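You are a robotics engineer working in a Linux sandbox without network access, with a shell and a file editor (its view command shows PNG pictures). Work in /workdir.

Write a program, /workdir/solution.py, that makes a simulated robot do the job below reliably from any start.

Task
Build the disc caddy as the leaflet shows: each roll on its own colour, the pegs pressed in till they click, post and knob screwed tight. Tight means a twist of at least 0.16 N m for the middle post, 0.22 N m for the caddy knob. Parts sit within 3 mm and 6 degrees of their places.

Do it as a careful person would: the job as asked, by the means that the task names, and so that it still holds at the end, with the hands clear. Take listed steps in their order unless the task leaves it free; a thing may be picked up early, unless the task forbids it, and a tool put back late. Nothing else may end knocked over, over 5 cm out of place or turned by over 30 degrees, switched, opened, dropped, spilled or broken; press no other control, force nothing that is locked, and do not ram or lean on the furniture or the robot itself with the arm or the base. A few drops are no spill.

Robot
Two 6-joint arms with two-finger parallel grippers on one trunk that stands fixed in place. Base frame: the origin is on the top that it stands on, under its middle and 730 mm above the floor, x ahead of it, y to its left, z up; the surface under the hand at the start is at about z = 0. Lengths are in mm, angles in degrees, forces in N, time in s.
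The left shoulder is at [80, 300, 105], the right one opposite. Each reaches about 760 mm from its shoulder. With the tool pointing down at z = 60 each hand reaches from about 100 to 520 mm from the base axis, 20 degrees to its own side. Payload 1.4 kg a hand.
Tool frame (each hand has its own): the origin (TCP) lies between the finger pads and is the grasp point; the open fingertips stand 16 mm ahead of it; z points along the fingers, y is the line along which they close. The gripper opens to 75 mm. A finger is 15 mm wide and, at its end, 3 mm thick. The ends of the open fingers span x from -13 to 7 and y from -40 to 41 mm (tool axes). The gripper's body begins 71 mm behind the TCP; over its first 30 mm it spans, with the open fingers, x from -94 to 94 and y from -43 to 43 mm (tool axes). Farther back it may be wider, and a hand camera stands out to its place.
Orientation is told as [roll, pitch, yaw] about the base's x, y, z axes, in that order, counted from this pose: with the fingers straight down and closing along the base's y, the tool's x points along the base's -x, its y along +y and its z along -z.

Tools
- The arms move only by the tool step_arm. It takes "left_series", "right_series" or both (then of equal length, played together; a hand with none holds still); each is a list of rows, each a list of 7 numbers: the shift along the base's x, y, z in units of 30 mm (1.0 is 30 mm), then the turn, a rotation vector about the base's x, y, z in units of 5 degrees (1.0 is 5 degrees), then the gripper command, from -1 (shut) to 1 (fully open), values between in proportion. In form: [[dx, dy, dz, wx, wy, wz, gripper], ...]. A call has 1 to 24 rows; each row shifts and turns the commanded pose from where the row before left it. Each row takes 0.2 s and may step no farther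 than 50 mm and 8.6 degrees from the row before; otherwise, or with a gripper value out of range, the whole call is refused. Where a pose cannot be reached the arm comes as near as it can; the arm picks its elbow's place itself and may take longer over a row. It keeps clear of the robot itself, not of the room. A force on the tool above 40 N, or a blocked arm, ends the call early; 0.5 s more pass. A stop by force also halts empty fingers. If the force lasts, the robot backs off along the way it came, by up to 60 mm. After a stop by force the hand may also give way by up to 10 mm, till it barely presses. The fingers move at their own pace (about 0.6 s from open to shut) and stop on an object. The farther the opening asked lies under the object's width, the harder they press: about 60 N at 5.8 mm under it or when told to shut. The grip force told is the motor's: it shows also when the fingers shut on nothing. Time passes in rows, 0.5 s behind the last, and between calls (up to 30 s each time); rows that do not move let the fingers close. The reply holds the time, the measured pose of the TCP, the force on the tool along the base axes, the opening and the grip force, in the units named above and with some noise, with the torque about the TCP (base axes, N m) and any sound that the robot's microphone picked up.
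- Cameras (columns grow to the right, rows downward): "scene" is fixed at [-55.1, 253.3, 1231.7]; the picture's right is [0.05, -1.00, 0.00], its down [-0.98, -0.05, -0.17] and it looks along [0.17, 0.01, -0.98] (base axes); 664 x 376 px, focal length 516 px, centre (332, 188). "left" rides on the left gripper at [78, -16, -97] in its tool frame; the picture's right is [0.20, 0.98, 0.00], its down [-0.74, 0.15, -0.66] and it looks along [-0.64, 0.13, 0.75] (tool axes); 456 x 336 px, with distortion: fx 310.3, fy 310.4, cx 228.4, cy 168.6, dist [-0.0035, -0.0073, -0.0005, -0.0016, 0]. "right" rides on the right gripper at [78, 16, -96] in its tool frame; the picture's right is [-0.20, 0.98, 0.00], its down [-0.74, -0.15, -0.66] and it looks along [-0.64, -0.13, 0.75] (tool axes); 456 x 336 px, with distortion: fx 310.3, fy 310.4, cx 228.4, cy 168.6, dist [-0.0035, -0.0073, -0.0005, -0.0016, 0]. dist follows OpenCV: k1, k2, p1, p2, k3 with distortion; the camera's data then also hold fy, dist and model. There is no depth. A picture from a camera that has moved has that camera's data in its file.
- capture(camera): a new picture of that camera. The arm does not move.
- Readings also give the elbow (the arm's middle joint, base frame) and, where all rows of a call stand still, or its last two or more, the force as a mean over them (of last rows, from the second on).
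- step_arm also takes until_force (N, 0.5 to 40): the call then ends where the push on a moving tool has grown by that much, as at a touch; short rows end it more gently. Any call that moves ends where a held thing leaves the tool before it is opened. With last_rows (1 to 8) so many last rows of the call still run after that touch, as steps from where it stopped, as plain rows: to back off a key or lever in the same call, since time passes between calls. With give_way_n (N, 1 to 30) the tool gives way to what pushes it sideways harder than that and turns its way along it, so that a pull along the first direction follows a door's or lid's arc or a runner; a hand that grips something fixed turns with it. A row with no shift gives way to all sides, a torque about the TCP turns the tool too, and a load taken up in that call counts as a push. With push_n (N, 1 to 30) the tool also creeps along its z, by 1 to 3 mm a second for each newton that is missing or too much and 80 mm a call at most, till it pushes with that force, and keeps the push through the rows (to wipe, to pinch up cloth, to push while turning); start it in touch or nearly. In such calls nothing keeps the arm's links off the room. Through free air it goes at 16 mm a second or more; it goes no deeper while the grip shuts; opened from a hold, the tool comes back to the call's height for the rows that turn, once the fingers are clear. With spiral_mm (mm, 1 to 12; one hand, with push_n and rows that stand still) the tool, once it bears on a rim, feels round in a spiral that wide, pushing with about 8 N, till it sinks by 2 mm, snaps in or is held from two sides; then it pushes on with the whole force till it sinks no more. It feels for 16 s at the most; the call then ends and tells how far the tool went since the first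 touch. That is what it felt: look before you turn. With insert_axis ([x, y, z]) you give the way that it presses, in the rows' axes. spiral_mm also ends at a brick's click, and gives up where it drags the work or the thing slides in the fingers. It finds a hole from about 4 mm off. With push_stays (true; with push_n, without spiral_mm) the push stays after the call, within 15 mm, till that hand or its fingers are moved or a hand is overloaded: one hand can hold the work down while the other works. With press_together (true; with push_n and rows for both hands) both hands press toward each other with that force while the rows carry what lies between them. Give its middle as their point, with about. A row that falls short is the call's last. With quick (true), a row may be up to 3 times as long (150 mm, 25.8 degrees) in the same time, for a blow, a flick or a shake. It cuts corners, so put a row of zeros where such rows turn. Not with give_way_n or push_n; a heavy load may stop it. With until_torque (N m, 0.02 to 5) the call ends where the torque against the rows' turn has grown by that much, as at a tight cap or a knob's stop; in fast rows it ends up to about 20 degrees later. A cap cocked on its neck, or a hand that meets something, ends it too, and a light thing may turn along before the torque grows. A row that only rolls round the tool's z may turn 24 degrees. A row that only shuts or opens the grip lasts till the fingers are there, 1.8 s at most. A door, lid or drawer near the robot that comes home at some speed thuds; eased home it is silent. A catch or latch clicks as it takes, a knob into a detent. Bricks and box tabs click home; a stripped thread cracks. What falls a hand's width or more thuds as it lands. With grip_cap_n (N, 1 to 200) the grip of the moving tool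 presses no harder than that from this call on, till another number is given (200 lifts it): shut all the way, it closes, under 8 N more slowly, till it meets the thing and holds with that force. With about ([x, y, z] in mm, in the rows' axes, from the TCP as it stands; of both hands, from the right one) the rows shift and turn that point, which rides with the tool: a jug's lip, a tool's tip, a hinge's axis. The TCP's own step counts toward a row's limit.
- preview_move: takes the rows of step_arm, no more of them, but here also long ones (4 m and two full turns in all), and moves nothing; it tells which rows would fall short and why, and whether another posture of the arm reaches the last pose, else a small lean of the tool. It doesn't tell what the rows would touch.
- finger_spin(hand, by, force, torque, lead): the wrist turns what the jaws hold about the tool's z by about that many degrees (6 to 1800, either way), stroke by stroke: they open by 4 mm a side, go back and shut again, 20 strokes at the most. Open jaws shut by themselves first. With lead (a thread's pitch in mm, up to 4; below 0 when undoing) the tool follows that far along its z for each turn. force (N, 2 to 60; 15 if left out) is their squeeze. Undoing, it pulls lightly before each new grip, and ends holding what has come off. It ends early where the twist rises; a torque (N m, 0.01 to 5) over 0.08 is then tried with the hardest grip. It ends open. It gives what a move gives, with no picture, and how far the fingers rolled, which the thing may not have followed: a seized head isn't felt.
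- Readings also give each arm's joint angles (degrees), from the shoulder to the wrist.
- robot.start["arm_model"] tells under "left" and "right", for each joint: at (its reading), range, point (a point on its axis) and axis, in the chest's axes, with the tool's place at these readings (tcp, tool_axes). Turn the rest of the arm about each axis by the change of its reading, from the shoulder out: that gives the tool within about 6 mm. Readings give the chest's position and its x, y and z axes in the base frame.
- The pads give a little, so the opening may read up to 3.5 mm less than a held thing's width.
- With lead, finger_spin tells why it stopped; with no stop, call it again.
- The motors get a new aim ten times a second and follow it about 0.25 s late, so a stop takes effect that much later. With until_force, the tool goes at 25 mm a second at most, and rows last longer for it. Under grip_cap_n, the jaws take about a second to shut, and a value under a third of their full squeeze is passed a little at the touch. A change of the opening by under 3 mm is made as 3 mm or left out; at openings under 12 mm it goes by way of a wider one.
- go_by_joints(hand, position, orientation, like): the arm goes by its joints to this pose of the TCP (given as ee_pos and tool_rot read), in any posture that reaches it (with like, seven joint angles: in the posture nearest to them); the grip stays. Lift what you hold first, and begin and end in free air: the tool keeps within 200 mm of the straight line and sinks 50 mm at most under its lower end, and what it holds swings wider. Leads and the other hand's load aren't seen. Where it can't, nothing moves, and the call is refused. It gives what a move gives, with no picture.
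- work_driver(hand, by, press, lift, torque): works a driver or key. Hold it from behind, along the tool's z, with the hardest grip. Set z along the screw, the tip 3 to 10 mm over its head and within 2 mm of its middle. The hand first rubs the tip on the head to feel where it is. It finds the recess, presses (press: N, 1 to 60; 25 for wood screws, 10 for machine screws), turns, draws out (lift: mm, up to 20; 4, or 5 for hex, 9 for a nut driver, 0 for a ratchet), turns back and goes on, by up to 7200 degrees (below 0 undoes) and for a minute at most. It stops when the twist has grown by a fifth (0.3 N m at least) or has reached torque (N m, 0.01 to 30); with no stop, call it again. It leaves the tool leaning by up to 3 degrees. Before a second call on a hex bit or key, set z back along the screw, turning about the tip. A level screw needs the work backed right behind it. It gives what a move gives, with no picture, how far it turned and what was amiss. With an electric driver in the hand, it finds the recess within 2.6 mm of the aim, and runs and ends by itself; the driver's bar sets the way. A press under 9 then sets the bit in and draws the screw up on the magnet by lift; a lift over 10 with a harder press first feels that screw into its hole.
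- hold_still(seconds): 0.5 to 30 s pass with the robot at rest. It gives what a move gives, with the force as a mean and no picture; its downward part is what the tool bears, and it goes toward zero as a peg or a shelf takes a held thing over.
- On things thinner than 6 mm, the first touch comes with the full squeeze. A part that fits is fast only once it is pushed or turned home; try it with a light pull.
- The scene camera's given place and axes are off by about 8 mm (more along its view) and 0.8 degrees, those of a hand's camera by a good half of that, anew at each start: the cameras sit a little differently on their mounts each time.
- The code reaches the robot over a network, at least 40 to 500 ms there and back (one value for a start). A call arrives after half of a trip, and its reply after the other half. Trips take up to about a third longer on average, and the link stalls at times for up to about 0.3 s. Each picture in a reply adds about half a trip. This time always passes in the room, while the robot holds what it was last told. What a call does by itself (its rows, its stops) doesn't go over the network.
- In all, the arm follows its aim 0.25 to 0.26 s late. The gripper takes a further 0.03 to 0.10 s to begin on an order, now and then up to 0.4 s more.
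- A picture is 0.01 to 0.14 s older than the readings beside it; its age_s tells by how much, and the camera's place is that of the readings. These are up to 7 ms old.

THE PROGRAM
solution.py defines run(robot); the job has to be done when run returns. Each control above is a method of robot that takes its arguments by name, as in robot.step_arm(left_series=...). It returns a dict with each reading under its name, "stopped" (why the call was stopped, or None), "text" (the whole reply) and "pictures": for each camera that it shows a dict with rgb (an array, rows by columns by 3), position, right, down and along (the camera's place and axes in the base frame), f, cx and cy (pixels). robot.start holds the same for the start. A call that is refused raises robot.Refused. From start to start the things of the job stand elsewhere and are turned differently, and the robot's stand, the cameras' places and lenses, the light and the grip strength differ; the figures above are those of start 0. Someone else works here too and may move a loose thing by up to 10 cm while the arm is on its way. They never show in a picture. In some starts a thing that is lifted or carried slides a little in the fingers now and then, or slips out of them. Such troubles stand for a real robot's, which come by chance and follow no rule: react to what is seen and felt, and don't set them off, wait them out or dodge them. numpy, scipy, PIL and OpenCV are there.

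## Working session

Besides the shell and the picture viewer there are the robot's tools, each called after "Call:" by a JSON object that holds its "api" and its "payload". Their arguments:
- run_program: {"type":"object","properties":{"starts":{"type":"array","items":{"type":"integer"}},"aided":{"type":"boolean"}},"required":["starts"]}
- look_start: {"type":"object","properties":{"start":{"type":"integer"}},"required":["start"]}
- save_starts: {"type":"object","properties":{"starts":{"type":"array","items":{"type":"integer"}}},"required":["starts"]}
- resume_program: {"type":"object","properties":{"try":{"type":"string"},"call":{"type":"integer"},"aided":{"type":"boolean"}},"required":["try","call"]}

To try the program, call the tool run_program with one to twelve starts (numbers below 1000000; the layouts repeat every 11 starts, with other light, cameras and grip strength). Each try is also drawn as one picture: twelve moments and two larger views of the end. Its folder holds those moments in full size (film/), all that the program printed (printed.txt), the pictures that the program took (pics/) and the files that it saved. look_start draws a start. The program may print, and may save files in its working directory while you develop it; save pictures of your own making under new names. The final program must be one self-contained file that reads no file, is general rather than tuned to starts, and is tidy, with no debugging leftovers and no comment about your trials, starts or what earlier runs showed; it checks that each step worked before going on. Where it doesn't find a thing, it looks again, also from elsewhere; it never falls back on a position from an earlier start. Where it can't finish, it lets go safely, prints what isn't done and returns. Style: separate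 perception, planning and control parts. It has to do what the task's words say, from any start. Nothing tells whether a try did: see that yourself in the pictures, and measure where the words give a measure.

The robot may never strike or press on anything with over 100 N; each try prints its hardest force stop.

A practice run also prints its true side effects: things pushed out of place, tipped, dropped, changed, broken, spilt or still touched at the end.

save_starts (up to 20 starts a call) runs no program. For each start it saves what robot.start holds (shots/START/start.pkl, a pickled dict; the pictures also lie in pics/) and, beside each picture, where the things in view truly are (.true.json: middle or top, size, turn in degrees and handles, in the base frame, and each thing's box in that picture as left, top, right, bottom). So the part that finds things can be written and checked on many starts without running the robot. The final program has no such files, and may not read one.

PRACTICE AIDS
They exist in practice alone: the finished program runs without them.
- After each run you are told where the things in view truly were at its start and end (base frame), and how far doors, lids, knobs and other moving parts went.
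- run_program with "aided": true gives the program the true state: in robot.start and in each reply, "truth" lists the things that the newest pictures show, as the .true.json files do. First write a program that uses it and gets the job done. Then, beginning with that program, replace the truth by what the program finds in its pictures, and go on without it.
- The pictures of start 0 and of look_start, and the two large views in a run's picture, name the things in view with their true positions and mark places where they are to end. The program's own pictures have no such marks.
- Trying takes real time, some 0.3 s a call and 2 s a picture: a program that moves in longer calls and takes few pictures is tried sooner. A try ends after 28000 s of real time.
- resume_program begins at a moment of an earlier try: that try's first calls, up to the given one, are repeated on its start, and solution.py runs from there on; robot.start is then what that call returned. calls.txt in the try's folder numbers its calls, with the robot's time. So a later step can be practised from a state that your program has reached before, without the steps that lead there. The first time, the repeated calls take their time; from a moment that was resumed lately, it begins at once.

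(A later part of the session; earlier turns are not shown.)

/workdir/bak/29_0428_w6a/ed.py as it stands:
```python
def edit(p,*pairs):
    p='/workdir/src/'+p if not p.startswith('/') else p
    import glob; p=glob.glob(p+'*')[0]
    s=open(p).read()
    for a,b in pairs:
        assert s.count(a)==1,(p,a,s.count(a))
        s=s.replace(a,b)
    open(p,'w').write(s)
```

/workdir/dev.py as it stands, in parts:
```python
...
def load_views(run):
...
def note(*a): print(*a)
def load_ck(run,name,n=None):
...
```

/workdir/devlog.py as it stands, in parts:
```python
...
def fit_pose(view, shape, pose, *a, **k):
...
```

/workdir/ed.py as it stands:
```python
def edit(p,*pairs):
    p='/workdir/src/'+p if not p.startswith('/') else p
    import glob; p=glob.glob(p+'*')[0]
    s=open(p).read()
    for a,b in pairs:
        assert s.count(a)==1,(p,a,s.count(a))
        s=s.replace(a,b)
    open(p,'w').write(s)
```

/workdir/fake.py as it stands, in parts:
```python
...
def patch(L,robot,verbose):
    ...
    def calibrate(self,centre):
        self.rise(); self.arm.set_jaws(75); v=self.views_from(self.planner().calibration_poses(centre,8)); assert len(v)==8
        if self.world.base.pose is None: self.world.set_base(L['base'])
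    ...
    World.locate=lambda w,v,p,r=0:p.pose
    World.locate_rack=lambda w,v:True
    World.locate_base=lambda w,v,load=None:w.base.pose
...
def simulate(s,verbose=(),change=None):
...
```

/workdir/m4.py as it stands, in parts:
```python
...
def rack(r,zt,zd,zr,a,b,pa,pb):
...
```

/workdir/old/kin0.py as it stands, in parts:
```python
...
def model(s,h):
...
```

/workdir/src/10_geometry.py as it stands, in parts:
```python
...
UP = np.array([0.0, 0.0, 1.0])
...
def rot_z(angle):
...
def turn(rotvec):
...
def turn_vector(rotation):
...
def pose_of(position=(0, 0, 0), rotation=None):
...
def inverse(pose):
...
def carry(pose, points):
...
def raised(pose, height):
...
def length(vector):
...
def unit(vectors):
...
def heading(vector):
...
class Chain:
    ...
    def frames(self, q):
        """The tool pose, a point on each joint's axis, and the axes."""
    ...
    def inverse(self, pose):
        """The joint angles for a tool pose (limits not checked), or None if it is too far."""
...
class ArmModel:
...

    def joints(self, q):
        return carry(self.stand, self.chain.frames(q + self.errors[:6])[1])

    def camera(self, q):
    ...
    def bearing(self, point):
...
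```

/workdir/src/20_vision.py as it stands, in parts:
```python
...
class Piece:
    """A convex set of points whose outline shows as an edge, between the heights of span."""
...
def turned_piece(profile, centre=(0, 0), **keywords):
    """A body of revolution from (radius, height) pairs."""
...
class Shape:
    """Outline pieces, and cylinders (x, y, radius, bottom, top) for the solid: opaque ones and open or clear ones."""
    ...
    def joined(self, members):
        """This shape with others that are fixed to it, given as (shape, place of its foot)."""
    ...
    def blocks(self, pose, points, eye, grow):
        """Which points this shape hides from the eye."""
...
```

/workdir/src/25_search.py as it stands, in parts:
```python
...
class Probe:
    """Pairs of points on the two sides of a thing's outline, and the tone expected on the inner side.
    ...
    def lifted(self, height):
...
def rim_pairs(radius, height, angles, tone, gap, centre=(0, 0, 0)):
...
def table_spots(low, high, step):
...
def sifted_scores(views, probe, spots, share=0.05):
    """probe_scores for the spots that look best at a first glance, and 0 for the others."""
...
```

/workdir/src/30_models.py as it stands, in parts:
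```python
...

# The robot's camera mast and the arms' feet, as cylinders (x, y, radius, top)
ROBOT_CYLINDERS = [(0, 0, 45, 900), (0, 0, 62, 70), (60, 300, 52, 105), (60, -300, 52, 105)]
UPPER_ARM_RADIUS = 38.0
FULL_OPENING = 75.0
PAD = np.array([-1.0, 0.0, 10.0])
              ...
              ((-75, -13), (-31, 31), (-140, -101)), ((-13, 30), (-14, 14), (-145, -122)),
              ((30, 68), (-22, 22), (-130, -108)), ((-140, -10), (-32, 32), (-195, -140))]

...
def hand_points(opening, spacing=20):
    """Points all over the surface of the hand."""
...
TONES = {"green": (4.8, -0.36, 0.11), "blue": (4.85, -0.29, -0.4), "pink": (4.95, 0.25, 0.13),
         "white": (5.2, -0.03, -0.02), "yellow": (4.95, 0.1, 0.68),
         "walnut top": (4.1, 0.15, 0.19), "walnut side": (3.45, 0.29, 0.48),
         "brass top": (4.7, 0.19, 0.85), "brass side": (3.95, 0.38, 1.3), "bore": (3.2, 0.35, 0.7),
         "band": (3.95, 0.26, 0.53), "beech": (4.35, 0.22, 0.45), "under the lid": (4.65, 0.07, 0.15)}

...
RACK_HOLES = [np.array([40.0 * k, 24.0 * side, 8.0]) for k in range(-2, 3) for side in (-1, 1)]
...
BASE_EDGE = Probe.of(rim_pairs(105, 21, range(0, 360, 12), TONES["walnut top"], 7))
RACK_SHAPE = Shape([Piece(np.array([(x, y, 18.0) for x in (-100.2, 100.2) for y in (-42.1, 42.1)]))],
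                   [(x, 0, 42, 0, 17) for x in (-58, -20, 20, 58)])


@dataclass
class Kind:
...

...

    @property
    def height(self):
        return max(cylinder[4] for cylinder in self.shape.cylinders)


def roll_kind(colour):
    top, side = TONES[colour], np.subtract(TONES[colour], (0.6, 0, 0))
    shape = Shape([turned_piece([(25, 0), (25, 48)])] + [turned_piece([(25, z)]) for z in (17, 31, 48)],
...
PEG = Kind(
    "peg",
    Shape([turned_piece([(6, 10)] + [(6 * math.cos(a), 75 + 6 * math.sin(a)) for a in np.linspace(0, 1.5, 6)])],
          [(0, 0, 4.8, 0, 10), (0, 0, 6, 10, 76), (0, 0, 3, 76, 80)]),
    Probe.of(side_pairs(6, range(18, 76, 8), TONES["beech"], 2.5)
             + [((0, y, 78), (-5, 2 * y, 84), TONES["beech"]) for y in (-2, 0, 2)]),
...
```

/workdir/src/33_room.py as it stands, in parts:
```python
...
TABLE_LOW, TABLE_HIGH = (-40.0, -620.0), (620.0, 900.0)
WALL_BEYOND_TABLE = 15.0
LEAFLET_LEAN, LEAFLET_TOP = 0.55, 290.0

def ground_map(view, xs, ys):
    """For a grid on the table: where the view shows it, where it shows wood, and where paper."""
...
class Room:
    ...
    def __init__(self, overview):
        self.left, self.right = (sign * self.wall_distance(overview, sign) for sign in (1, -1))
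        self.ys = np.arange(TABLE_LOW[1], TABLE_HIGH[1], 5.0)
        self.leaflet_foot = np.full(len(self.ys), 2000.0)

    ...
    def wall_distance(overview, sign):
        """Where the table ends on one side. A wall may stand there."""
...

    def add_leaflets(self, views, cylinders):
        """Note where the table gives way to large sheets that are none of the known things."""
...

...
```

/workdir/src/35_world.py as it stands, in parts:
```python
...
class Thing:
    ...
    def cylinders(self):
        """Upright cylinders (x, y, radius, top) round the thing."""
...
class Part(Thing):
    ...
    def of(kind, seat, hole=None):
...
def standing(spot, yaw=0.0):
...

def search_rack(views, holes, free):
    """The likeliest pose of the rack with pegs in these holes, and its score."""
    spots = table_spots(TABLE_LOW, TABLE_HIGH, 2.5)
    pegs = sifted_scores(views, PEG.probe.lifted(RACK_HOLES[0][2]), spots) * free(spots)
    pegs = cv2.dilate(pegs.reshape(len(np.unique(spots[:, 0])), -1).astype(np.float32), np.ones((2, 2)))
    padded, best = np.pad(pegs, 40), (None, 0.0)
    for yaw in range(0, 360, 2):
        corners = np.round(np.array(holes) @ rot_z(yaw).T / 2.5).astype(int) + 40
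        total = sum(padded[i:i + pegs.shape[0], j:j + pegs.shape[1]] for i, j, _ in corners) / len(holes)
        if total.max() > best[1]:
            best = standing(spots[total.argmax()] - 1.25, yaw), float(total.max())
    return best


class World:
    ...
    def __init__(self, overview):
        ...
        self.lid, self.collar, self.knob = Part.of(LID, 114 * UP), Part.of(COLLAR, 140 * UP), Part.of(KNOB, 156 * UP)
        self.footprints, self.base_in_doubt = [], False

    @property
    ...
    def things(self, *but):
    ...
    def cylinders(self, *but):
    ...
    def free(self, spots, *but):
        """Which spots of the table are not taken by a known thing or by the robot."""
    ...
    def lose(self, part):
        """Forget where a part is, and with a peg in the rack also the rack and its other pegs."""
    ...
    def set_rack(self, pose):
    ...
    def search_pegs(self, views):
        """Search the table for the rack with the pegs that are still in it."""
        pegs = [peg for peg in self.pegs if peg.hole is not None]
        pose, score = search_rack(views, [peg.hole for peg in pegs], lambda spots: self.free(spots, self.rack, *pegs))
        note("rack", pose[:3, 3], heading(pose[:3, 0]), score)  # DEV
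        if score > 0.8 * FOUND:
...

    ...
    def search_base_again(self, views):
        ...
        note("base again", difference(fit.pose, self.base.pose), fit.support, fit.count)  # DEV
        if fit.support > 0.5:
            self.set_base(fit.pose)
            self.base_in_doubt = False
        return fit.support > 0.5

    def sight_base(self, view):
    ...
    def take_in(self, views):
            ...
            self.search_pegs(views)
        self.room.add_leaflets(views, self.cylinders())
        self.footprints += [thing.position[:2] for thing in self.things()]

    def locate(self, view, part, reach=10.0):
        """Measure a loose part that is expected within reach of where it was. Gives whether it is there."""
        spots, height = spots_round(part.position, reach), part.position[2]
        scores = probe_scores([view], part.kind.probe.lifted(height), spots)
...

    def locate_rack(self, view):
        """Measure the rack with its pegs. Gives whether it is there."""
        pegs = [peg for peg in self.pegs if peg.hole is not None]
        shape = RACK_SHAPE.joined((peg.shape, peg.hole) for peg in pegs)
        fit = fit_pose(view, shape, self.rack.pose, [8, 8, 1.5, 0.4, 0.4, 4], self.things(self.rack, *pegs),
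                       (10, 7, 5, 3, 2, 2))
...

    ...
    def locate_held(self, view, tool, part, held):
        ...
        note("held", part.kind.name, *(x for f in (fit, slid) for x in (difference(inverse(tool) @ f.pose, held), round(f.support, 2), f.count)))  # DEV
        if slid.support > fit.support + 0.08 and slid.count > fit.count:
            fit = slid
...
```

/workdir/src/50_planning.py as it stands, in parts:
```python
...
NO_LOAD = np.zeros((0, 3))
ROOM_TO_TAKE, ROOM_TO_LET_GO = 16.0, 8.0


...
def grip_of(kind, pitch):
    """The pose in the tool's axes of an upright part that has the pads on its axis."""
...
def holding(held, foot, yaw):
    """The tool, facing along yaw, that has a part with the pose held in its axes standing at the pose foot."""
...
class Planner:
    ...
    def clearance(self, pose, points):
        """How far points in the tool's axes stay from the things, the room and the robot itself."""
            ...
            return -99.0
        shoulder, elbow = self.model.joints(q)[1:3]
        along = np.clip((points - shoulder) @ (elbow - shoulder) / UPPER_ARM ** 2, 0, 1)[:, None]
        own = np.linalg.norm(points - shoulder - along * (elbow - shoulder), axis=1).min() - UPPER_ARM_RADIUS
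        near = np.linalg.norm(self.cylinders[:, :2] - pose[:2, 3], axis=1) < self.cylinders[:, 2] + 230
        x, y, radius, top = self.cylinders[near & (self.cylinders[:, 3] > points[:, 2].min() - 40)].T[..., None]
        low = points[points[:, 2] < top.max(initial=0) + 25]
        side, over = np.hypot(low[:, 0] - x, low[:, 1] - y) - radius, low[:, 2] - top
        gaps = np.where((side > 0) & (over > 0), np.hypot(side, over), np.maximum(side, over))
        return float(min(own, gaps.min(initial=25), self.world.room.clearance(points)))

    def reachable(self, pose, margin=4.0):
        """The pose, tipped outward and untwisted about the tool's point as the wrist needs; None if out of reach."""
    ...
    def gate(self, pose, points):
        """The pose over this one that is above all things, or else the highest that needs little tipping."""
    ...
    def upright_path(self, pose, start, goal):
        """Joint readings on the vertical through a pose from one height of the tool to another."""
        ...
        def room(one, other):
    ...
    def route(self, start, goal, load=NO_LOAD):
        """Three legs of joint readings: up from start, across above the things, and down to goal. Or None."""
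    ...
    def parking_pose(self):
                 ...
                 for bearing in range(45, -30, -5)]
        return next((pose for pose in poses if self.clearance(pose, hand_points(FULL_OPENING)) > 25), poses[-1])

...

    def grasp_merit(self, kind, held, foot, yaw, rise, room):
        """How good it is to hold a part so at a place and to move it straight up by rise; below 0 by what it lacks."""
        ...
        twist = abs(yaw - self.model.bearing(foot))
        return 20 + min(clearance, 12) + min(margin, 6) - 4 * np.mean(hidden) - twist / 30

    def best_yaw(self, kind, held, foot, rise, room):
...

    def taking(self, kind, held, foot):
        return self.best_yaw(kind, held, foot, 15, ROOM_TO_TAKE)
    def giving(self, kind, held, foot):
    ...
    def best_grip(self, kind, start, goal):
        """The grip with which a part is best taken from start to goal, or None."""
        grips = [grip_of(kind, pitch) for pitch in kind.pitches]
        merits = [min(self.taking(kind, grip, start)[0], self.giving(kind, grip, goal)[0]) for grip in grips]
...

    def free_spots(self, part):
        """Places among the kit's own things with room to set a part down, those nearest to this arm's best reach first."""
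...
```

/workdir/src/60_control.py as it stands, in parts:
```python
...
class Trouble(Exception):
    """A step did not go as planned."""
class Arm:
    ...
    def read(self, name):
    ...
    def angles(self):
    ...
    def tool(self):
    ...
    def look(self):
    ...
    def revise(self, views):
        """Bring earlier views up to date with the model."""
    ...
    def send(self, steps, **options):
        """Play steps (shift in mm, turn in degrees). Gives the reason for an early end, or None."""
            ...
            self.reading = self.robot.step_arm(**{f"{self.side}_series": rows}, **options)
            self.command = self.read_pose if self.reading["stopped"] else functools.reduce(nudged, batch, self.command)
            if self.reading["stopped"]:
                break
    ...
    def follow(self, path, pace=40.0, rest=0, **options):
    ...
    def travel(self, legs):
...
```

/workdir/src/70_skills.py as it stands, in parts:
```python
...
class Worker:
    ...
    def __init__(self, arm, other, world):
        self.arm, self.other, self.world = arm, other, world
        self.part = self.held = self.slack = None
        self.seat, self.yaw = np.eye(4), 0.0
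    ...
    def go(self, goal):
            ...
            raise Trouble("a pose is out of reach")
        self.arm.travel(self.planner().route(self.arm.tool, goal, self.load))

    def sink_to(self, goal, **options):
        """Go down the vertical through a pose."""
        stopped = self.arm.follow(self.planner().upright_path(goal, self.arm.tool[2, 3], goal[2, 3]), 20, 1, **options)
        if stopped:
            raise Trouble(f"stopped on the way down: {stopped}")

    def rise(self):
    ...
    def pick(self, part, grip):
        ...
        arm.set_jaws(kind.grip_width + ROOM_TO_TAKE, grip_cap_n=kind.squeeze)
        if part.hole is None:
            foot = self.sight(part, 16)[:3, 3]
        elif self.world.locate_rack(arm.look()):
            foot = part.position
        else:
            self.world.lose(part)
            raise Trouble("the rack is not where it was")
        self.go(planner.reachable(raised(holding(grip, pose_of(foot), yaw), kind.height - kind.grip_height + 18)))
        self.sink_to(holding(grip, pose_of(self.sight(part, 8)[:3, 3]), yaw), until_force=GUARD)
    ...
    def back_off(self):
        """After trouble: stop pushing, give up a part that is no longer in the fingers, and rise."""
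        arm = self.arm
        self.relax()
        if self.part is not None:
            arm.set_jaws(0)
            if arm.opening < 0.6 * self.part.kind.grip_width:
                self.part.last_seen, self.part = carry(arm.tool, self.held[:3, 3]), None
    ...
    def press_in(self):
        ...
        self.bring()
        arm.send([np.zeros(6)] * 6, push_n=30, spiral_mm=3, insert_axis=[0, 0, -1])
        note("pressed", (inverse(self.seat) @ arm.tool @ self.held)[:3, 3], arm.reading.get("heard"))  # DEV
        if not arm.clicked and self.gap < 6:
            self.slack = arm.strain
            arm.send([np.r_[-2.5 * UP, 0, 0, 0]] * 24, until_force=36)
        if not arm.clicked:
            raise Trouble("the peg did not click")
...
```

```bash
cd /workdir; python - <<'EOF'
from ed import edit
edit('10',('''    def joints(self, q):
        return carry(self.stand, self.chain.frames(q + self.errors[:6])[1])
''','''    def links(self, q):
        """Where shoulder and elbow are, and the pose of the wrist's motor."""
        _, points, axes = self.chain.frames(q + self.errors[:6])
        ahead, across = self.chain.sign * axes[4], axes[3]
        wrist = pose_of(points[4], np.c_[ahead, across, np.cross(ahead, across)])
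        return *carry(self.stand, points[1:3]), self.stand @ wrist
'''))
edit('30',('''# The robot's camera mast and the arms' feet, as cylinders (x, y, radius, top)
ROBOT_CYLINDERS = [(0, 0, 45, 900), (0, 0, 62, 70), (60, 300, 52, 105), (60, -300, 52, 105)]
UPPER_ARM_RADIUS = 38.0
''','''# The robot's camera mast, the arms' feet and their plates, as cylinders (x, y, radius, top)
ROBOT_CYLINDERS = [(0, 0, 45, 900), (0, 0, 62, 70), (60, 300, 52, 105), (60, -300, 52, 105),
                   *((60, y, 42, 8) for y in (-365, -235, 235, 365))]
UPPER_ARM_RADIUS = 38.0
WRIST_MOTOR = np.array(list(itertools.product((0, 50, 100), (-33, 33), (-33, 35))), float)
'''),('((-140, -10), (-32, 32), (-195, -140))]','((-76, -12), (-32, 32), (-195, -140))]'),
('''RACK_SHAPE = Shape([Piece(np.array([(x, y, 18.0) for x in (-100.2, 100.2) for y in (-42.1, 42.1)]))],
                   [(x, 0, 42, 0, 17) for x in (-58, -20, 20, 58)])
''','''RACK_SHAPE = Shape([Piece(np.array([(x, y, 18.0) for x in (-100.2, 100.2) for y in (-42.1, 42.1)]))],
                   [(x, 0, 42, 0, 17) for x in (-58, -20, 20, 58)])
HOLE_SHAPE = Shape([Piece(np.array([(x, y, 10.0) for x in (-4.5, 4.5) for y in (-4.5, 4.5)]), unit([1, 0.8, 0.5]))])
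HOLE_PROBE = Probe.of(rim_pairs(5, 10, range(0, 360, 60), TONES["hole"], 4.5))
'''),('"under the lid": (4.65, 0.07, 0.15)}','"under the lid": (4.65, 0.07, 0.15),\n         "hole": (3.45, 0.28, 0.56)}'),
('''    Shape([turned_piece([(6, 10)] + [(6 * math.cos(a), 75 + 6 * math.sin(a)) for a in np.linspace(0, 1.5, 6)])],''',
'''    Shape([turned_piece([(6, 10)] + [(6 * math.cos(a), 75 + 6 * math.sin(a)) for a in np.linspace(0, 1.5, 6)])],'''))
edit('33',('''WALL_BEYOND_TABLE = 15.0
''','''WALL_BEYOND_TABLE, OVERVIEW_DOUBT = 15.0, 25.0
'''),('''        self.left, self.right = (sign * self.wall_distance(overview, sign) for sign in (1, -1))
''','''        self.left, self.right = (sign * (self.wall_distance(overview, sign) - OVERVIEW_DOUBT) for sign in (1, -1))
'''),('''    def add_leaflets(self''','''    def refine_walls(self, views):
        """Measure the walls again in closer views, where these show them."""
        def refined(wall):
            ys = wall + np.sign(wall) * np.arange(-60, 70, 4.0)
            seen, wood, _ = sum(ground_map(view, np.arange(-20.0, 500.0, 8.0), ys).astype(int) for view in views).sum(1)
            table = np.flatnonzero(wood > 0.5 * seen)
            if len(table) == 0 or seen[table[-1] + 1:table[-1] + 4].sum() < 90:
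                return wall
            return ys[table[-1]] + np.sign(wall) * WALL_BEYOND_TABLE

        self.left, self.right = refined(self.left), refined(self.right)

    def add_leaflets(self'''))
edit('35',('''def search_rack(views, holes, free):
    """The likeliest pose of the rack with pegs in these holes, and its score."""
    spots = table_spots(TABLE_LOW, TABLE_HIGH, 2.5)
    pegs = sifted_scores(views, PEG.probe.lifted(RACK_HOLES[0][2]), spots) * free(spots)
    pegs = cv2.dilate(pegs.reshape(len(np.unique(spots[:, 0])), -1).astype(np.float32), np.ones((2, 2)))
    padded, best = np.pad(pegs, 40), (None, 0.0)
    for yaw in range(0, 360, 2):
        corners = np.round(np.array(holes) @ rot_z(yaw).T / 2.5).astype(int) + 40
        total = sum(padded[i:i + pegs.shape[0], j:j + pegs.shape[1]] for i, j, _ in corners) / len(holes)
        if total.max() > best[1]:
            best = standing(spots[total.argmax()] - 1.25, yaw), float(total.max())
    return best
''','''def search_rack(views, filled, free):
    """The likeliest pose of the rack, given which of its holes have pegs in them, and its score."""
    spots = table_spots(TABLE_LOW, TABLE_HIGH, 2.5)
    rows = len(np.unique(spots[:, 0]))
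    maps, best = [], (None, 0.0)
    for probe in (HOLE_PROBE, PEG.probe):
        scores = sifted_scores(views, probe.lifted(RACK_HOLES[0][2]), spots) * free(spots)
        maps.append(np.pad(cv2.dilate(scores.reshape(rows, -1).astype(np.float32), np.ones((2, 2))), 40))
    for yaw in range(0, 360, 2):
        corners = np.round(np.array(RACK_HOLES) @ rot_z(yaw).T / 2.5).astype(int) + 40
        total = np.mean([maps[full][i:i + rows, j:j + len(spots) // rows] for full, (i, j, _) in zip(filled, corners)], 0)
        if total.max() > best[1]:
            best = standing(spots[total.argmax()] - 1.25, yaw), float(total.max())
    return best
'''),('''        pose, score = search_rack(views, [peg.hole for peg in pegs], lambda spots: self.free(spots, self.rack, *pegs))
''','''        pose, score = search_rack(views, [peg in pegs for peg in self.pegs],
                                  lambda spots: self.free(spots, self.rack, *pegs))
'''),('''        self.room.add_leaflets(views, self.cylinders())
''','''        self.room.refine_walls(views)
        self.room.add_leaflets(views, self.cylinders())
        note("walls", self.room.left, self.room.right)  # DEV
'''),('''        """Measure a loose part that is expected within reach of where it was. Gives whether it is there."""
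''','''        """Measure a loose part that is expected within reach of where it was. Gives its pose in this picture, or None."""
        if part.hole is not None:
            return self.locate_in_rack(view, part)
'''),('''    def locate_rack(self, view):
        """Measure the rack with its pegs. Gives whether it is there."""
        pegs = [peg for peg in self.pegs if peg.hole is not None]
        shape = RACK_SHAPE.joined((peg.shape, peg.hole) for peg in pegs)
''','''    def locate_in_rack(self, view, part):
        """Measure the rack with its pegs and its empty holes, and then one peg."""
        pegs = [peg for peg in self.pegs if peg.hole is not None]
        shape = RACK_SHAPE.joined((PEG.shape if peg in pegs else HOLE_SHAPE, hole) for peg, hole in zip(self.pegs, RACK_HOLES))
'''),('''        if fit.support > 0.5:
            self.set_rack(fit.pose)
        return fit.support > 0.5

    def locate_base(''','''        if fit.support < 0.5:
            return None
        self.set_rack(fit.pose)
        expected = fit.pose @ pose_of(part.hole)
        fit = fit_pose(view, part.shape, expected, [0.6, 0.6, 0.2, 0.3, 0.3, 0.01], self.things(part), (4, 3, 2, 2))
        note("in rack", difference(fit.pose, expected), round(fit.support, 2), fit.count)  # DEV
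        return fit.pose if fit.support > 0.45 else expected

    def locate_base('''),
('''        self.footprints, self.base_in_doubt = [], False
''','''        self.footprints, self.setbacks, self.base_in_doubt = [], [], False
'''),
('''        if slid.support > fit.support + 0.08 and slid.count > fit.count:''','''        if slid.support > fit.support + 0.2 and slid.count > fit.count:'''))
edit('50',('''        shoulder, elbow = self.model.joints(q)[1:3]
''','''        shoulder, elbow, wrist = self.model.links(q)
'''),('''        own = np.linalg.norm(points - shoulder - along * (elbow - shoulder), axis=1).min() - UPPER_ARM_RADIUS
        near = np.linalg.norm(self.cylinders[:, :2] - pose[:2, 3], axis=1) < self.cylinders[:, 2] + 230
''','''        own = np.linalg.norm(points - shoulder - along * (elbow - shoulder), axis=1).min() - UPPER_ARM_RADIUS
        points = np.vstack([points, carry(wrist, WRIST_MOTOR)])
        near = np.linalg.norm(self.cylinders[:, :2] - pose[:2, 3], axis=1) < self.cylinders[:, 2] + 230
'''),('''gaps.min(initial=25), self.world.room.clearance(points)))''','''gaps.min(initial=25), self.world.room.clearance(points) - ROOM_DOUBT))'''),
('''ROOM_TO_TAKE, ROOM_TO_LET_GO = 16.0, 8.0
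''','''ROOM_TO_TAKE, ROOM_TO_LET_GO, ROOM_DOUBT = 16.0, 8.0, 12.0
'''),('hand_points(FULL_OPENING)) > 25), poses[-1])','hand_points(FULL_OPENING)) > 20), poses[-1])'),
('''        return 20 + min(clearance, 12) + min(margin, 6) - 4 * np.mean(hidden) - twist / 30
''','''        failed = any(length(step[:2]) < 40 and length(step[3:]) < 20
                     for step in (difference(pose, setback) for setback in self.world.setbacks))
        return 25 + min(clearance, 12) + min(margin, 6) - 4 * np.mean(hidden) - twist / 30 - 15 * failed
'''))
edit('60',('''    @property
    def strain(self):''','''    @property
    def hindered(self):
        """Whether the last call was cut short, or a link touched something."""
        return bool(self.reading["stopped"]) or "leant on" in self.reading["text"]

    @property
    def strain(self):'''),
('''            self.command = self.read_pose if self.reading["stopped"] else functools.reduce(nudged, batch, self.command)
''','''            rebased = self.reading["stopped"] or "push_n" in options or "out of reach" in self.reading["text"]
            self.command = self.read_pose if rebased else functools.reduce(nudged, batch, self.command)
'''),('''            if stopped:
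                raise Trouble(f"stopped on the way: {stopped}")
''','''            if stopped or length(difference(self.model.tool(leg[-1]), self.tool)[:3]) > 25:
                raise Trouble(f"stopped on the way: {stopped or 'out of reach'}")
'''))
edit('70',('''        self.arm.travel(self.planner().route(self.arm.tool, goal, self.load))
''','''        self.aim = goal
        self.arm.travel(self.planner().route(self.arm.tool, goal, self.load))
        self.aim = None
'''),('''        stopped = self.arm.follow(self.planner().upright_path(goal, self.arm.tool[2, 3], goal[2, 3]), 20, 1, **options)
        if stopped:
            raise Trouble(f"stopped on the way down: {stopped}")
''','''        self.aim = goal
        self.arm.follow(self.planner().upright_path(goal, self.arm.tool[2, 3], goal[2, 3]), 20, 1, **options)
        if self.arm.hindered or self.arm.tool[2, 3] > goal[2, 3] + 25:
            raise Trouble("something is in the way down")
        self.aim = None
'''),('''self.part = self.held = self.slack = None''','''self.part = self.held = self.slack = self.aim = None'''),
('''        if part.hole is None:
            foot = self.sight(part, 16)[:3, 3]
        elif self.world.locate_rack(arm.look()):
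            foot = part.position
        else:
            self.world.lose(part)
            raise Trouble("the rack is not where it was")
''','''        foot = self.sight(part, 16)[:3, 3]
'''),('''        arm = self.arm
        self.relax()
        if self.part is not None:''','''        arm = self.arm
        if self.aim is not None:
            self.world.setbacks.append(self.aim)
        self.relax()
        if self.part is not None:'''),
('''        arm.send([np.zeros(6)] * 6, push_n=30, spiral_mm=3, insert_axis=[0, 0, -1])
''','''        arm.send([np.zeros(6)] * 6, push_n=30, spiral_mm=5, insert_axis=[0, 0, -1])
'''),('''        if not arm.clicked and self.gap < 6:
            self.slack = arm.strain
            arm.send([np.r_[-2.5 * UP, 0, 0, 0]] * 24, until_force=36)
''','''        if not arm.clicked and self.gap < 5:
            arm.send([np.zeros(6)] * 12, push_n=30, insert_axis=[0, 0, -1])
            note("pushed", (inverse(self.seat) @ arm.tool @ self.held)[:3, 3], arm.reading.get("heard"), arm.read("ft_force"))  # DEV
'''))
EOF
sed -i 's/World.locate_rack=lambda w,v:True//; s/r\[.stopped.\]=r\[.heard.\]=None/r["stopped"]=r["heard"]=None; r["text"]=""/' fake.py
cat > t47.py <<'EOF'
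exec(open('/workdir/dev.py').read())
for run,ck,pics in (('030_start6','12',[96,97,98]),('030_start6','12',[100,101,102]),('030_start4','11',[88,89,90]),('030_start6','15',[122])):
    st,L,V=load_views(run); job=load_ck(run,ck); w=job.world; print('was',w.rack.position,heading(w.rack.pose[:3,0]))
    w.search_pegs(job.builder.arm.revise([V[p] for p in pics]))
run='030_start6'; st,L,V=load_views(run); job=load_ck(run,'12'); w=job.world
for p in (92,93,94,95): w.locate(job.builder.arm.revise([V[p]])[0],w.pegs[6])
run='030_start4'; st,L,V=load_views(run); job=load_ck(run,'11'); w=job.world
for p in (86,87,91,92,93): w.locate(job.builder.arm.revise([V[p]])[0],w.pegs[5])
for s in (0,1,3,4,5,6):
    run=f'030_start{s}'; job=load_ck(run,'1'); st,L,V=load_views(run); R=job.world.room; R.left-=25; a=R.left; R.refine_walls(job.builder.arm.revise([V[k] for k in list(range(1,11))+[11,14,17]])); print(a,R.left,R.right)
EOF
python t47.py
```

```text
was [140.05 588.05   0.  ] 103.74773307519342
rack [141.25 588.75   0.  ] 104.0 0.6046687364578247
was [140.05 588.05   0.  ] 103.74773307519342
rack [141.25 588.75   0.  ] 104.0 0.6163290739059448
was [142.59 515.3    0.  ] 67.23784375675636
rack [143.75 513.75   0.  ] 66.0 0.5418846011161804
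was [140.65 587.25   0.  ] 103.70907817009812
rack [128.75 621.25   0.  ] 106.0 0.3588443696498871
rack [ 0.45 -1.61  2.6   0.49  0.14 -0.02] 0.85 251
in rack [ 0.01 -0.02 -0.    0.    0.06  0.  ] 0.7 31
rack [ 1.   -2.2   2.37  0.72  0.49 -0.05] 0.82 301
in rack [-0.02 -0.05 -0.   -0.01  0.04  0.  ] 0.77 46
rack [ 0.39 -0.3   2.41  0.77  0.49 -0.05] 0.85 360
in rack [-0.05 -0.03  0.01 -0.03  0.1   0.  ] 0.72 58
rack [-0.39  0.06  3.02  0.78  0.57  0.01] 0.83 351
in rack [-0.03  0.05  0.01 -0.05  0.04 -0.  ] 0.61 50
rack [ 0.4   0.25  3.61  0.78  0.12 -0.04] 0.78 234
in rack [ 0.   -0.06 -0.01  0.05 -0.01  0.  ] 0.41 18
rack [-1.93 -1.62  2.91  0.97  0.48  0.07] 0.81 332
in rack [-0.01 -0.16 -0.02  0.01 -0.12 -0.  ] 0.51 30
rack [1.51 1.79 3.1  0.64 0.22 0.02] 0.77 249
in rack [ 0.07  0.01  0.    0.02 -0.01  0.  ] 0.55 24
rack [-0.25 -1.57  3.19  1.    0.48 -0.27] 0.8 329
in rack [ 0.13 -0.29 -0.02  0.1   0.   -0.  ] 0.49 29
rack [-0.96 -1.09  2.6   1.17  0.42  0.09] 0.84 403
in rack [ 0.26 -0.22 -0.03  0.21  0.29 -0.  ] 0.39 31
855.0 902.0 -2000.0
740.0 755.0 -2000.0
750.0 753.0 -2000.0
730.0 753.0 -2000.0
730.0 745.0 -2000.0
785.0 800.0 -2000.0
```

```bash
cd /workdir; export OMP_NUM_THREADS=1 OPENBLAS_NUM_THREADS=1; (timeout 560 python fake.py 5,8 TROUBLE > tmp/f1.txt 2>&1 &) ; timeout 560 python -m cProfile -o tmp/p.prof fake.py 9 TROUBLE ===== > tmp/f2.txt 2>&1; cat tmp/f1.txt tmp/f2.txt | cut -c1-200
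```

```text
Trouble: no clear way to a pose
    TROUBLE no clear way to a pose
Trouble: no clear way to a pose
    TROUBLE no clear way to a pose
Trouble: no clear way to a pose
    TROUBLE no clear way to a pose
Trouble: no clear way to a pose
    TROUBLE no clear way to a pose
Trouble: no clear way to a pose
    TROUBLE no clear way to a pose
Trouble: no clear way to a pose
    TROUBLE no clear way to a pose
   gave up  too much trouble with one step
9 t 465 calls 173 cpu 35 {'joint': (2.4, '', 3)}
```

```bash
cd /workdir; export OMP_NUM_THREADS=1 OPENBLAS_NUM_THREADS=1; cat > t48.py <<'EOF'
exec(open('/workdir/fake.py').read().split("if __name__")[0])
_go=Worker.go
def go(self,goal):
    try: _go(self,goal)
    except Trouble as e:
        pl=self.planner(); pts=hand_points(75,12)
        for P in (self.arm.tool,goal,pl.gate(self.arm.tool,pts),pl.gate(goal,pts)): print(self.arm.side,P[:3,3],self.arm.model.angles(P),pl.clearance(P,pts),pl.world.room.left)
        import traceback; traceback.print_stack(limit=4); sys.exit()
Worker.go=go
simulate(int(sys.argv[1]),['TROUBLE'])
EOF
python t48.py 9; cat tmp/f1.txt
```

```text
left [215.68  25.88 182.83] [52.03  6.85 84.32 82.87 88.9  75.92] 25.0 510.0
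left [ 74.14 120.86 183.  ] [101.3  -28.45 113.39  83.2  121.08  77.77] 17.488837296542066 510.0
left [215.68  25.88 182.83] [52.03  6.85 84.32 82.87 88.9  75.92] 25.0 510.0
left [ 74.14 120.86 183.  ] [101.3  -28.45 113.39  83.2  121.08  77.77] 17.488837296542066 510.0  File "/workdir/src/80_job.py", line 57, in survey
    close_views = self.builder.calibrate(base[:3, 3])
  File "<string>", line 58, in calibrate
  File "/workdir/src/70_skills.py", line 51, in views_from
    self.go(pose)
  File "/workdir/t48.py", line 8, in go
    import traceback; traceback.print_stack(limit=4); sys.exit()
```

```bash
cd /workdir; cat > t49.py <<'EOF'
exec(open('/workdir/dev.py').read())
# film camera from known points (start 6, first frame, zoomed picture coordinates)
W=np.array([(248,312,22),(270,44,48),(156,136,48),(254,148,48),(190,52,48),(374,140,48),(385,576,26),(352,52,16),(194,299,343),(397,296,128)],float)
U=np.array([(523,360),(616,470),(514,450),(573,423),(561,486),(648,403),(533,240),(663,464),(492,200),(638,325)],float)/2+[60,20]
def proj(x,P): L=(P-x[:3])@turn(x[3:6]); return L[:,:2]/L[:,2:]*x[6]+[320,200]
best=None
eye=np.array([-700,-700,1100.]); z=unit(np.array([250,100,0])-eye); r=unit(np.cross(z,UP)); R=np.c_[r,np.cross(z,r),z]
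f=least_squares(lambda x:((proj(x,W)-U)*np.r_[np.ones(8),.2,.2][:,None]).ravel(),np.r_[eye,turn_vector(R),500]); x=f.x; print(x,abs(f.fun).max())
for name,u in (('ped',(445,555)),('joint',(235,315)),('top',(205,165)),('cam',(295,215))):
    u=np.array(u)/2+[60,20]; d=turn(x[3:6])@np.r_[(u-[320,200])/x[6],1]
    print(name,[ (x[:3]+d*(zz-x[2])/d[2]).round().tolist() for zz in (60,400,600,700,800,900,1100,1230)])
print((proj(x,np.array([[-55,253,1231.],[0,0,60],[0,0,600]]))-[60,20])*2)
EOF
python t49.py; cat tmp/f1.txt
```

```text
[-217.02 -670.14 1128.92 -133.37   27.32  -13.04  496.01] 3.2235488074329797
ped [[2.0, 2.0, 60.0], [-67.0, -212.0, 400.0], [-108.0, -338.0, 600.0], [-129.0, -401.0, 700.0], [-149.0, -463.0, 800.0], [-170.0, -526.0, 900.0], [-211.0, -652.0, 1100.0], [-238.0, -734.0, 1230.0]]
joint [[-144.0, 543.0, 60.0], [-167.0, 157.0, 400.0], [-181.0, -70.0, 600.0], [-188.0, -184.0, 700.0], [-195.0, -297.0, 800.0], [-201.0, -410.0, 900.0], [-215.0, -637.0, 1100.0], [-224.0, -785.0, 1230.0]]
top [[-106.0, 967.0, 60.0], [-142.0, 446.0, 400.0], [-162.0, 140.0, 600.0], [-173.0, -13.0, 700.0], [-183.0, -166.0, 800.0], [-193.0, -320.0, 900.0], [-214.0, -626.0, 1100.0], [-227.0, -825.0, 1230.0]]
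cam [[8.0, 758.0, 60.0], [-64.0, 304.0, 400.0], [-106.0, 36.0, 600.0], [-127.0, -97.0, 700.0], [-148.0, -231.0, 800.0], [-169.0, -364.0, 900.0], [-211.0, -632.0, 1100.0], [-238.0, -805.0, 1230.0]]
[[ 130.84 -919.4 ]
 [ 443.67  556.72]
 [ 424.58  211.07]]
```

View /workdir/start0/pics/000_scene.png

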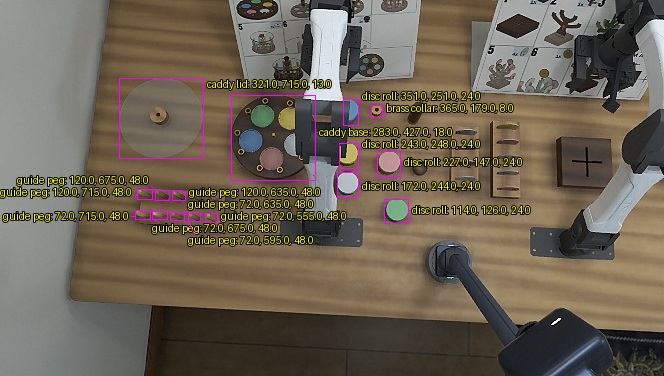

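```bash
cd /workdir; pkill -f fake.py; export OMP_NUM_THREADS=1 OPENBLAS_NUM_THREADS=1; cat tmp/f1.txt; python - <<'EOF'
from ed import edit
edit('30',('''ROBOT_CYLINDERS = [(0, 0, 45, 900), (0, 0, 62, 70), (60, 300, 52, 105), (60, -300, 52, 105),
                   *((60, y, 42, 8) for y in (-365, -235, 235, 365))]''','''ROBOT_CYLINDERS = [(0, 0, 58, 70), (0, 0, 42, 150), (-35, 0, 45, 280), (-100, 0, 60, 900),
                   (60, 300, 52, 105), (60, -300, 52, 105), *((60, y, 42, 8) for y in (-365, -235, 235, 365))]'''))
edit('70',('''        for pose in poses:
            self.go(pose)
            views.append(self.arm.look())
''','''        for pose in poses:
            route = self.planner().route(self.arm.tool, pose, self.load)
            if route is not None:
                self.arm.travel(route)
                views.append(self.arm.look())
'''))
EOF
sed -i 's/; assert len(v)==8/; print("   cal",len(v))/' fake.py
(timeout 400 python fake.py 5 TROUBLE > tmp/f1.txt 2>&1 &) ; timeout 400 python -m cProfile -o tmp/p.prof fake.py 9 TROUBLE ===== > tmp/f2.txt 2>&1; cat tmp/f1.txt tmp/f2.txt | cut -c1-200 | uniq -c
```

```text
(no output)
```

```bash
cd /workdir; ps aux | grep fake.py | grep -v grep; cat tmp/f1.txt tmp/f2.txt | cut -c1-200 | uniq -c; grep -n "ROBOT_CYLINDERS =" -A1 src/30*; grep -n "route = " src/70*
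```

```text
6:ROBOT_CYLINDERS = [(0, 0, 58, 70), (0, 0, 42, 150), (-35, 0, 45, 280), (-100, 0, 60, 900),
7-                   (60, 300, 52, 105), (60, -300, 52, 105), *((60, y, 42, 8) for y in (-365, -235, 235, 365))]
51:            route = self.planner().route(self.arm.tool, pose, self.load)
```

```bash
cd /workdir; export OMP_NUM_THREADS=1 OPENBLAS_NUM_THREADS=1; (timeout 150 python -u fake.py 5 TROUBLE ===== grip > tmp/f1.txt 2>&1 &) ; timeout -s INT 150 python -u fake.py 9 TROUBLE ===== "grip merits" > tmp/f2.txt 2>&1; cat tmp/f1.txt | cut -c1-200 | uniq -c | head -30; cat tmp/f2.txt | cut -c1-150 | uniq -c | (head -20; echo ...; tail -32)
```

```text
      1    cal 8
      1     ===== post
      1    cal 8
      1     ===== green roll
      1     ===== blue roll
      1     ===== pink roll
      1     ===== white roll
      1     ===== yellow roll
     10     ===== peg
      1     ===== lid
      1     ===== collar
      1    cal 8
      1     ===== post
      1     grip merits post [-94.5 -94.5 -94.5 -94.5 -94.5]
      1     grip merits post [42.73 43.   43.   43.   43.  ]
      1     grip merits post [41.67 43.   43.   43.   43.  ]
      1     grip merits post [42.73 43.   43.   43.   43.  ]
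      1     grip merits post [41.67 43.   43.   43.   43.  ]
      2     grip merits post [42.73 43.   43.   43.   43.  ]
      1     grip merits post [41.   41.33 42.83 43.   43.  ]
      1     grip merits post [42.73 43.   43.   43.   43.  ]
      8     grip merits post [-94.5 -94.5 -94.5 -94.5 -94.5]
      1    cal 8
      1     grip merits post [-94.5  -94.5  -94.5  -94.5   40.21]
      1     grip merits post [42.73 43.   43.   43.   43.  ]
      1     grip merits green roll [-94.5  -94.5  -94.5   -1.94  41.33  -5.39  41.33  30.37  32.38]
      1     ===== green roll
      1     grip merits green roll [-94.5  -94.5  -94.5   -1.94  41.33  -5.39  41.33  30.37  32.38]
      1     grip merits blue roll [39.15 40.   32.3  -1.94 41.37 40.33 41.5  40.17 40.  ]
      1     ===== blue roll
      1     grip merits blue roll [39.15 40.   32.3  -1.94 41.37 40.33 41.5  40.17 40.  ]
...
```

```bash
cd /workdir; export OMP_NUM_THREADS=1 OPENBLAS_NUM_THREADS=1; tail -32 tmp/f2.txt | grep -v merits | cut -c1-150 | tail -26; cat > t50.py <<'EOF'
exec(open('/workdir/fake.py').read().split("if __name__")[0])
import cProfile,pstats,signal
def h(*a): raise KeyboardInterrupt
signal.signal(signal.SIGALRM,h); signal.alarm(100)
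pr=cProfile.Profile()
try: pr.runcall(simulate,int(sys.argv[1]),['TROUBLE','====='])
except KeyboardInterrupt: pass
pstats.Stats(pr).sort_stats('cumtime').print_stats(24)
EOF
python t50.py 9 | cut -c1-130 | grep -v "^$"
```

```text
    ~~~~~~~~~~^^^^^^
  File "/workdir/src/80_job.py", line 122, in fetch
    self.relay(part, seat)
    ~~~~~~~~~~^^^^^^^^^^^^
  File "/workdir/src/80_job.py", line 93, in relay
    spots = list(itertools.islice(spots, 8))
  File "/workdir/src/80_job.py", line 92, in <genexpr>
    spots = (spot for spot in builder.free_spots(part) if builder.best_grip(kind, spot, seat) is not None)
                                                          ~~~~~~~~~~~~~~~~~^^^^^^^^^^^^^^^^^^
  File "/workdir/src/50_planning.py", line 261, in best_grip
                  ~~~~~~~~~~~^^^^^^^^^^^^^^^^^^^
  File "/workdir/src/50_planning.py", line 240, in taking
    return self.best_yaw(kind, held, foot, 15, ROOM_TO_TAKE)
           ~~~~~~~~~~~~~^^^^^^^^^^^^^^^^^^^^^^^^^^^^^^^^^^^^
  File "/workdir/src/50_planning.py", line 237, in best_yaw
    return max((self.grasp_merit(kind, held, foot, yaw, rise, room), yaw) for yaw in yaws)
  File "/workdir/src/50_planning.py", line 237, in <genexpr>
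    return max((self.grasp_merit(kind, held, foot, yaw, rise, room), yaw) for yaw in yaws)
                ~~~~~~~~~~~~~~~~^^^^^^^^^^^^^^^^^^^^^^^^^^^^^^^^^^^
  File "/workdir/src/50_planning.py", line 224, in grasp_merit
    clearance = self.clearance(pose, hand_points(kind.grip_width + room, 5)) - 2
                ~~~~~~~~~~~~~~^^^^^^^^^^^^^^^^^^^^^^^^^^^^^^^^^^^^^^^^^^^^^^
  File "/workdir/src/50_planning.py", line 79, in clearance
    side, over = np.hypot(low[:, 0] - x, low[:, 1] - y) - radius, low[:, 2] - top
                 ~~~~~~~~^^^^^^^^^^^^^^^^^^^^^^^^^^^^^^
KeyboardInterrupt
   cal 8
    ===== post
   cal 8
    ===== green roll
    ===== blue roll
    ===== pink roll
    ===== white roll
    ===== yellow roll
         37381388 function calls (37342973 primitive calls) in 100.002 seconds
   Ordered by: cumulative time
   List reduced from 516 to 24 due to restriction <24>
   ncalls  tottime  percall  cumtime  percall filename:lineno(function)
        1    0.000    0.000  100.002  100.002 <string>:76(simulate)
        1    0.000    0.000   99.980   99.980 /workdir/src/80_job.py:17(build)
    18967    3.009    0.000   91.018    0.005 /workdir/src/50_planning.py:218(grasp_merit)
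12493/3859    0.044    0.000   90.306    0.023 {built-in method builtins.max}
      355    0.002    0.000   90.275    0.254 /workdir/src/50_planning.py:234(best_yaw)
    19147    0.065    0.000   90.248    0.005 /workdir/src/50_planning.py:237(<genexpr>)
       28    0.001    0.000   86.038    3.073 /workdir/src/50_planning.py:258(best_grip)
        7    0.001    0.000   74.658   10.665 /workdir/src/80_job.py:36(persist)
        6    0.000    0.000   71.327   11.888 /workdir/src/80_job.py:128(mount)
        6    0.000    0.000   66.542   11.090 /workdir/src/80_job.py:115(fetch)
      177    0.001    0.000   58.672    0.331 /workdir/src/50_planning.py:242(giving)
    13876   41.248    0.003   55.110    0.004 /workdir/src/50_planning.py:67(clearance)
        1    0.000    0.000   32.146   32.146 /workdir/src/80_job.py:89(relay)
      178    0.000    0.000   31.605    0.178 /workdir/src/50_planning.py:239(taking)
        6    0.000    0.000   25.322    4.220 /workdir/src/80_job.py:26(choose)
   176120   10.789    0.000   22.036    0.000 /workdir/src/20_vision.py:226(blocks)
        9    0.000    0.000   18.910    2.101 /workdir/src/80_job.py:92(<genexpr>)
    65409    0.319    0.000   18.228    0.000 /workdir/src/10_geometry.py:201(angles)
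   111053    0.900    0.000   13.848    0.000 /workdir/src/10_geometry.py:183(joint_errors)
602071/572316    0.188    0.000   11.538    0.000 {built-in method builtins.min}
    56901    0.058    0.000   10.761    0.000 /workdir/src/50_planning.py:221(<genexpr>)
    37934    0.048    0.000   10.408    0.000 /workdir/src/10_geometry.py:206(margin)
   111053    3.624    0.000    9.698    0.000 /workdir/src/10_geometry.py:155(weight_torques)
   129691    3.224    0.000    6.523    0.000 /workdir/src/10_geometry.py:112(frames)
```

```bash
cd /workdir; export OMP_NUM_THREADS=1 OPENBLAS_NUM_THREADS=1; python - <<'EOF'
from ed import edit
s=open('src/50_planning.py').read()
a=s.index("        near = np.linalg.norm(self.cylinders[:, :2] - pose[:2, 3]"); b=s.index("    def reachable")
s=s[:a]+'''        least = min(own, self.world.room.clearance(points) - ROOM_DOUBT, AMPLE)
        low, high = points.min(0) - AMPLE, points.max(0) + AMPLE
        outside = np.maximum(low[:2] - self.cylinders[:, :2], self.cylinders[:, :2] - high[:2]).max(1)
        for x, y, radius, top in self.cylinders[(outside < self.cylinders[:, 2]) & (self.cylinders[:, 3] > low[2])]:
            near = points[points[:, 2] < top + AMPLE]
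            side, over = np.sqrt((near[:, 0] - x) ** 2 + (near[:, 1] - y) ** 2) - radius, near[:, 2] - top
            gaps = np.sqrt(np.maximum(side, 0) ** 2 + np.maximum(over, 0) ** 2) + np.minimum(np.maximum(side, over), 0)
            least = gaps.min(initial=least)
        return float(least)

'''+s[b:]
a=s.index("    def grasp_merit"); b=s.index("    def taking")
s=s[:a]+'''    def grasp_merit(self, kind, held, foot, yaw, rise, room, rival=-99.0):
        """How good it is to hold a part so at a place and to move it straight up by rise; below 0 by what it lacks.

        The reckoning ends early where it cannot beat the merit of a rival."""
        pose = holding(held, pose_of(foot), yaw)
        margin = min(self.model.margin(raised(pose, height)) for height in (0, rise)) - 2.5
        if margin < 0:
            return margin - 2
        failed = any(length(step[:2]) < 40 and length(step[3:]) < 20
                     for step in (difference(pose, setback) for setback in self.world.setbacks))
        merit = 25 + min(margin, 6) - abs(yaw - self.model.bearing(foot)) / 30 - 15 * failed
        if merit + 12 <= rival:
            return merit
        clearance = self.clearance(pose, hand_points(kind.grip_width + room, 5)) - 2
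        if clearance < 0:
            return clearance
        merit += min(clearance, 12)
        if merit <= rival:
            return merit
        eye, middle = carry(pose, self.model.mount[:3, 3]), foot + np.outer([0.05, 0.3, 0.6], kind.height * UP)
        near = [thing for thing in self.world.things(*self.but) if length(thing.position - foot) < 220]
        return merit - 4 * np.mean(np.any([thing.shape.blocks(thing.pose, middle, eye, 3) for thing in near], axis=0))

    def best_yaw(self, kind, held, foot, rise, room):
        """The merit and the yaw of the best way to hold a part at a place."""
        best = (-99.0, 0.0)
        for yaw in self.model.bearing(foot) + np.array(sorted(range(-130, 131, 5), key=abs)):
            best = max(best, (self.grasp_merit(kind, held, foot, yaw, rise, room, best[0]), yaw))
        return best

'''+s[b:]
a=s.index("        grips = [grip_of(kind, pitch) for pitch in kind.pitches]"); b=s.index("    def free_spots")
s=s[:a]+'''        best, rank = None, 0.0
        for k, pitch in enumerate(kind.pitches):
            grip = grip_of(kind, pitch)
            merit = self.taking(kind, grip, start)[0]
            if merit - 1.5 * k > rank:
                merit = min(merit, self.giving(kind, grip, goal)[0])
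            if merit - 1.5 * k > rank:
                best, rank = grip, merit - 1.5 * k
        note("grip", kind.name, None if best is None else round(math.degrees(math.asin(-best[0, 2]))), round(rank))  # DEV
        return best

'''+s[b:]
s=s.replace("ROOM_TO_TAKE, ROOM_TO_LET_GO, ROOM_DOUBT = 16.0, 8.0, 12.0","ROOM_TO_TAKE, ROOM_TO_LET_GO, ROOM_DOUBT, AMPLE = 16.0, 8.0, 12.0, 25.0")
open('src/50_planning.py','w').write(s)
EOF
(timeout 300 python -u fake.py 8,6 TROUBLE > tmp/f1.txt 2>&1 &) ; timeout 300 python -u fake.py 9,2 TROUBLE  > tmp/f2.txt 2>&1; cat tmp/f1.txt tmp/f2.txt | cut -c1-150 | uniq -c | head -40
```

```text
      1    cal 8
      1 8 t 904 calls 432 cpu 37 {'joint': (1.6, 'knob', 409), 'hand': (7.1, 'peg', 319), 'load': (10.7, 'peg', 324)}
      1    cal 8
      1 6 t 898 calls 437 cpu 38 {'joint': (1.8, 'peg', 227), 'hand': (7.9, 'collar', 386), 'load': (7.1, 'peg', 239)}
      2    cal 8
      1 Trouble: the knob is out of reach
      1     TROUBLE the knob is out of reach
      1 Trouble: the knob is out of reach
      1     TROUBLE the knob is out of reach
      1 Trouble: the knob is out of reach
      1     TROUBLE the knob is out of reach
      1 Trouble: the knob is out of reach
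      1     TROUBLE the knob is out of reach
      1 Trouble: the knob is out of reach
      1     TROUBLE the knob is out of reach
      1 Trouble: the knob is out of reach
      1     TROUBLE the knob is out of reach
      1    gave up knob too much trouble with one step
      1 9 t 884 calls 423 cpu 70 {'joint': (1.8, 'peg', 266), 'hand': (7.6, 'white roll', 180), 'load': (8.4, 'peg', 369)}
      2    cal 8
      1 Trouble: the peg is out of reach
      1     TROUBLE the peg is out of reach
      1 Trouble: the peg is out of reach
      1     TROUBLE the peg is out of reach
      1 Trouble: the peg is out of reach
      1     TROUBLE the peg is out of reach
      1 Trouble: the peg is out of reach
      1     TROUBLE the peg is out of reach
      1 Trouble: the peg is out of reach
      1     TROUBLE the peg is out of reach
      1 Trouble: the peg is out of reach
      1     TROUBLE the peg is out of reach
      1    gave up peg too much trouble with one step
      1 2 t 677 calls 321 cpu 86 {'joint': (1.8, 'blue roll', 98), 'hand': (7.6, 'blue roll', 105), 'load': (8.1, 'peg', 265)}
```

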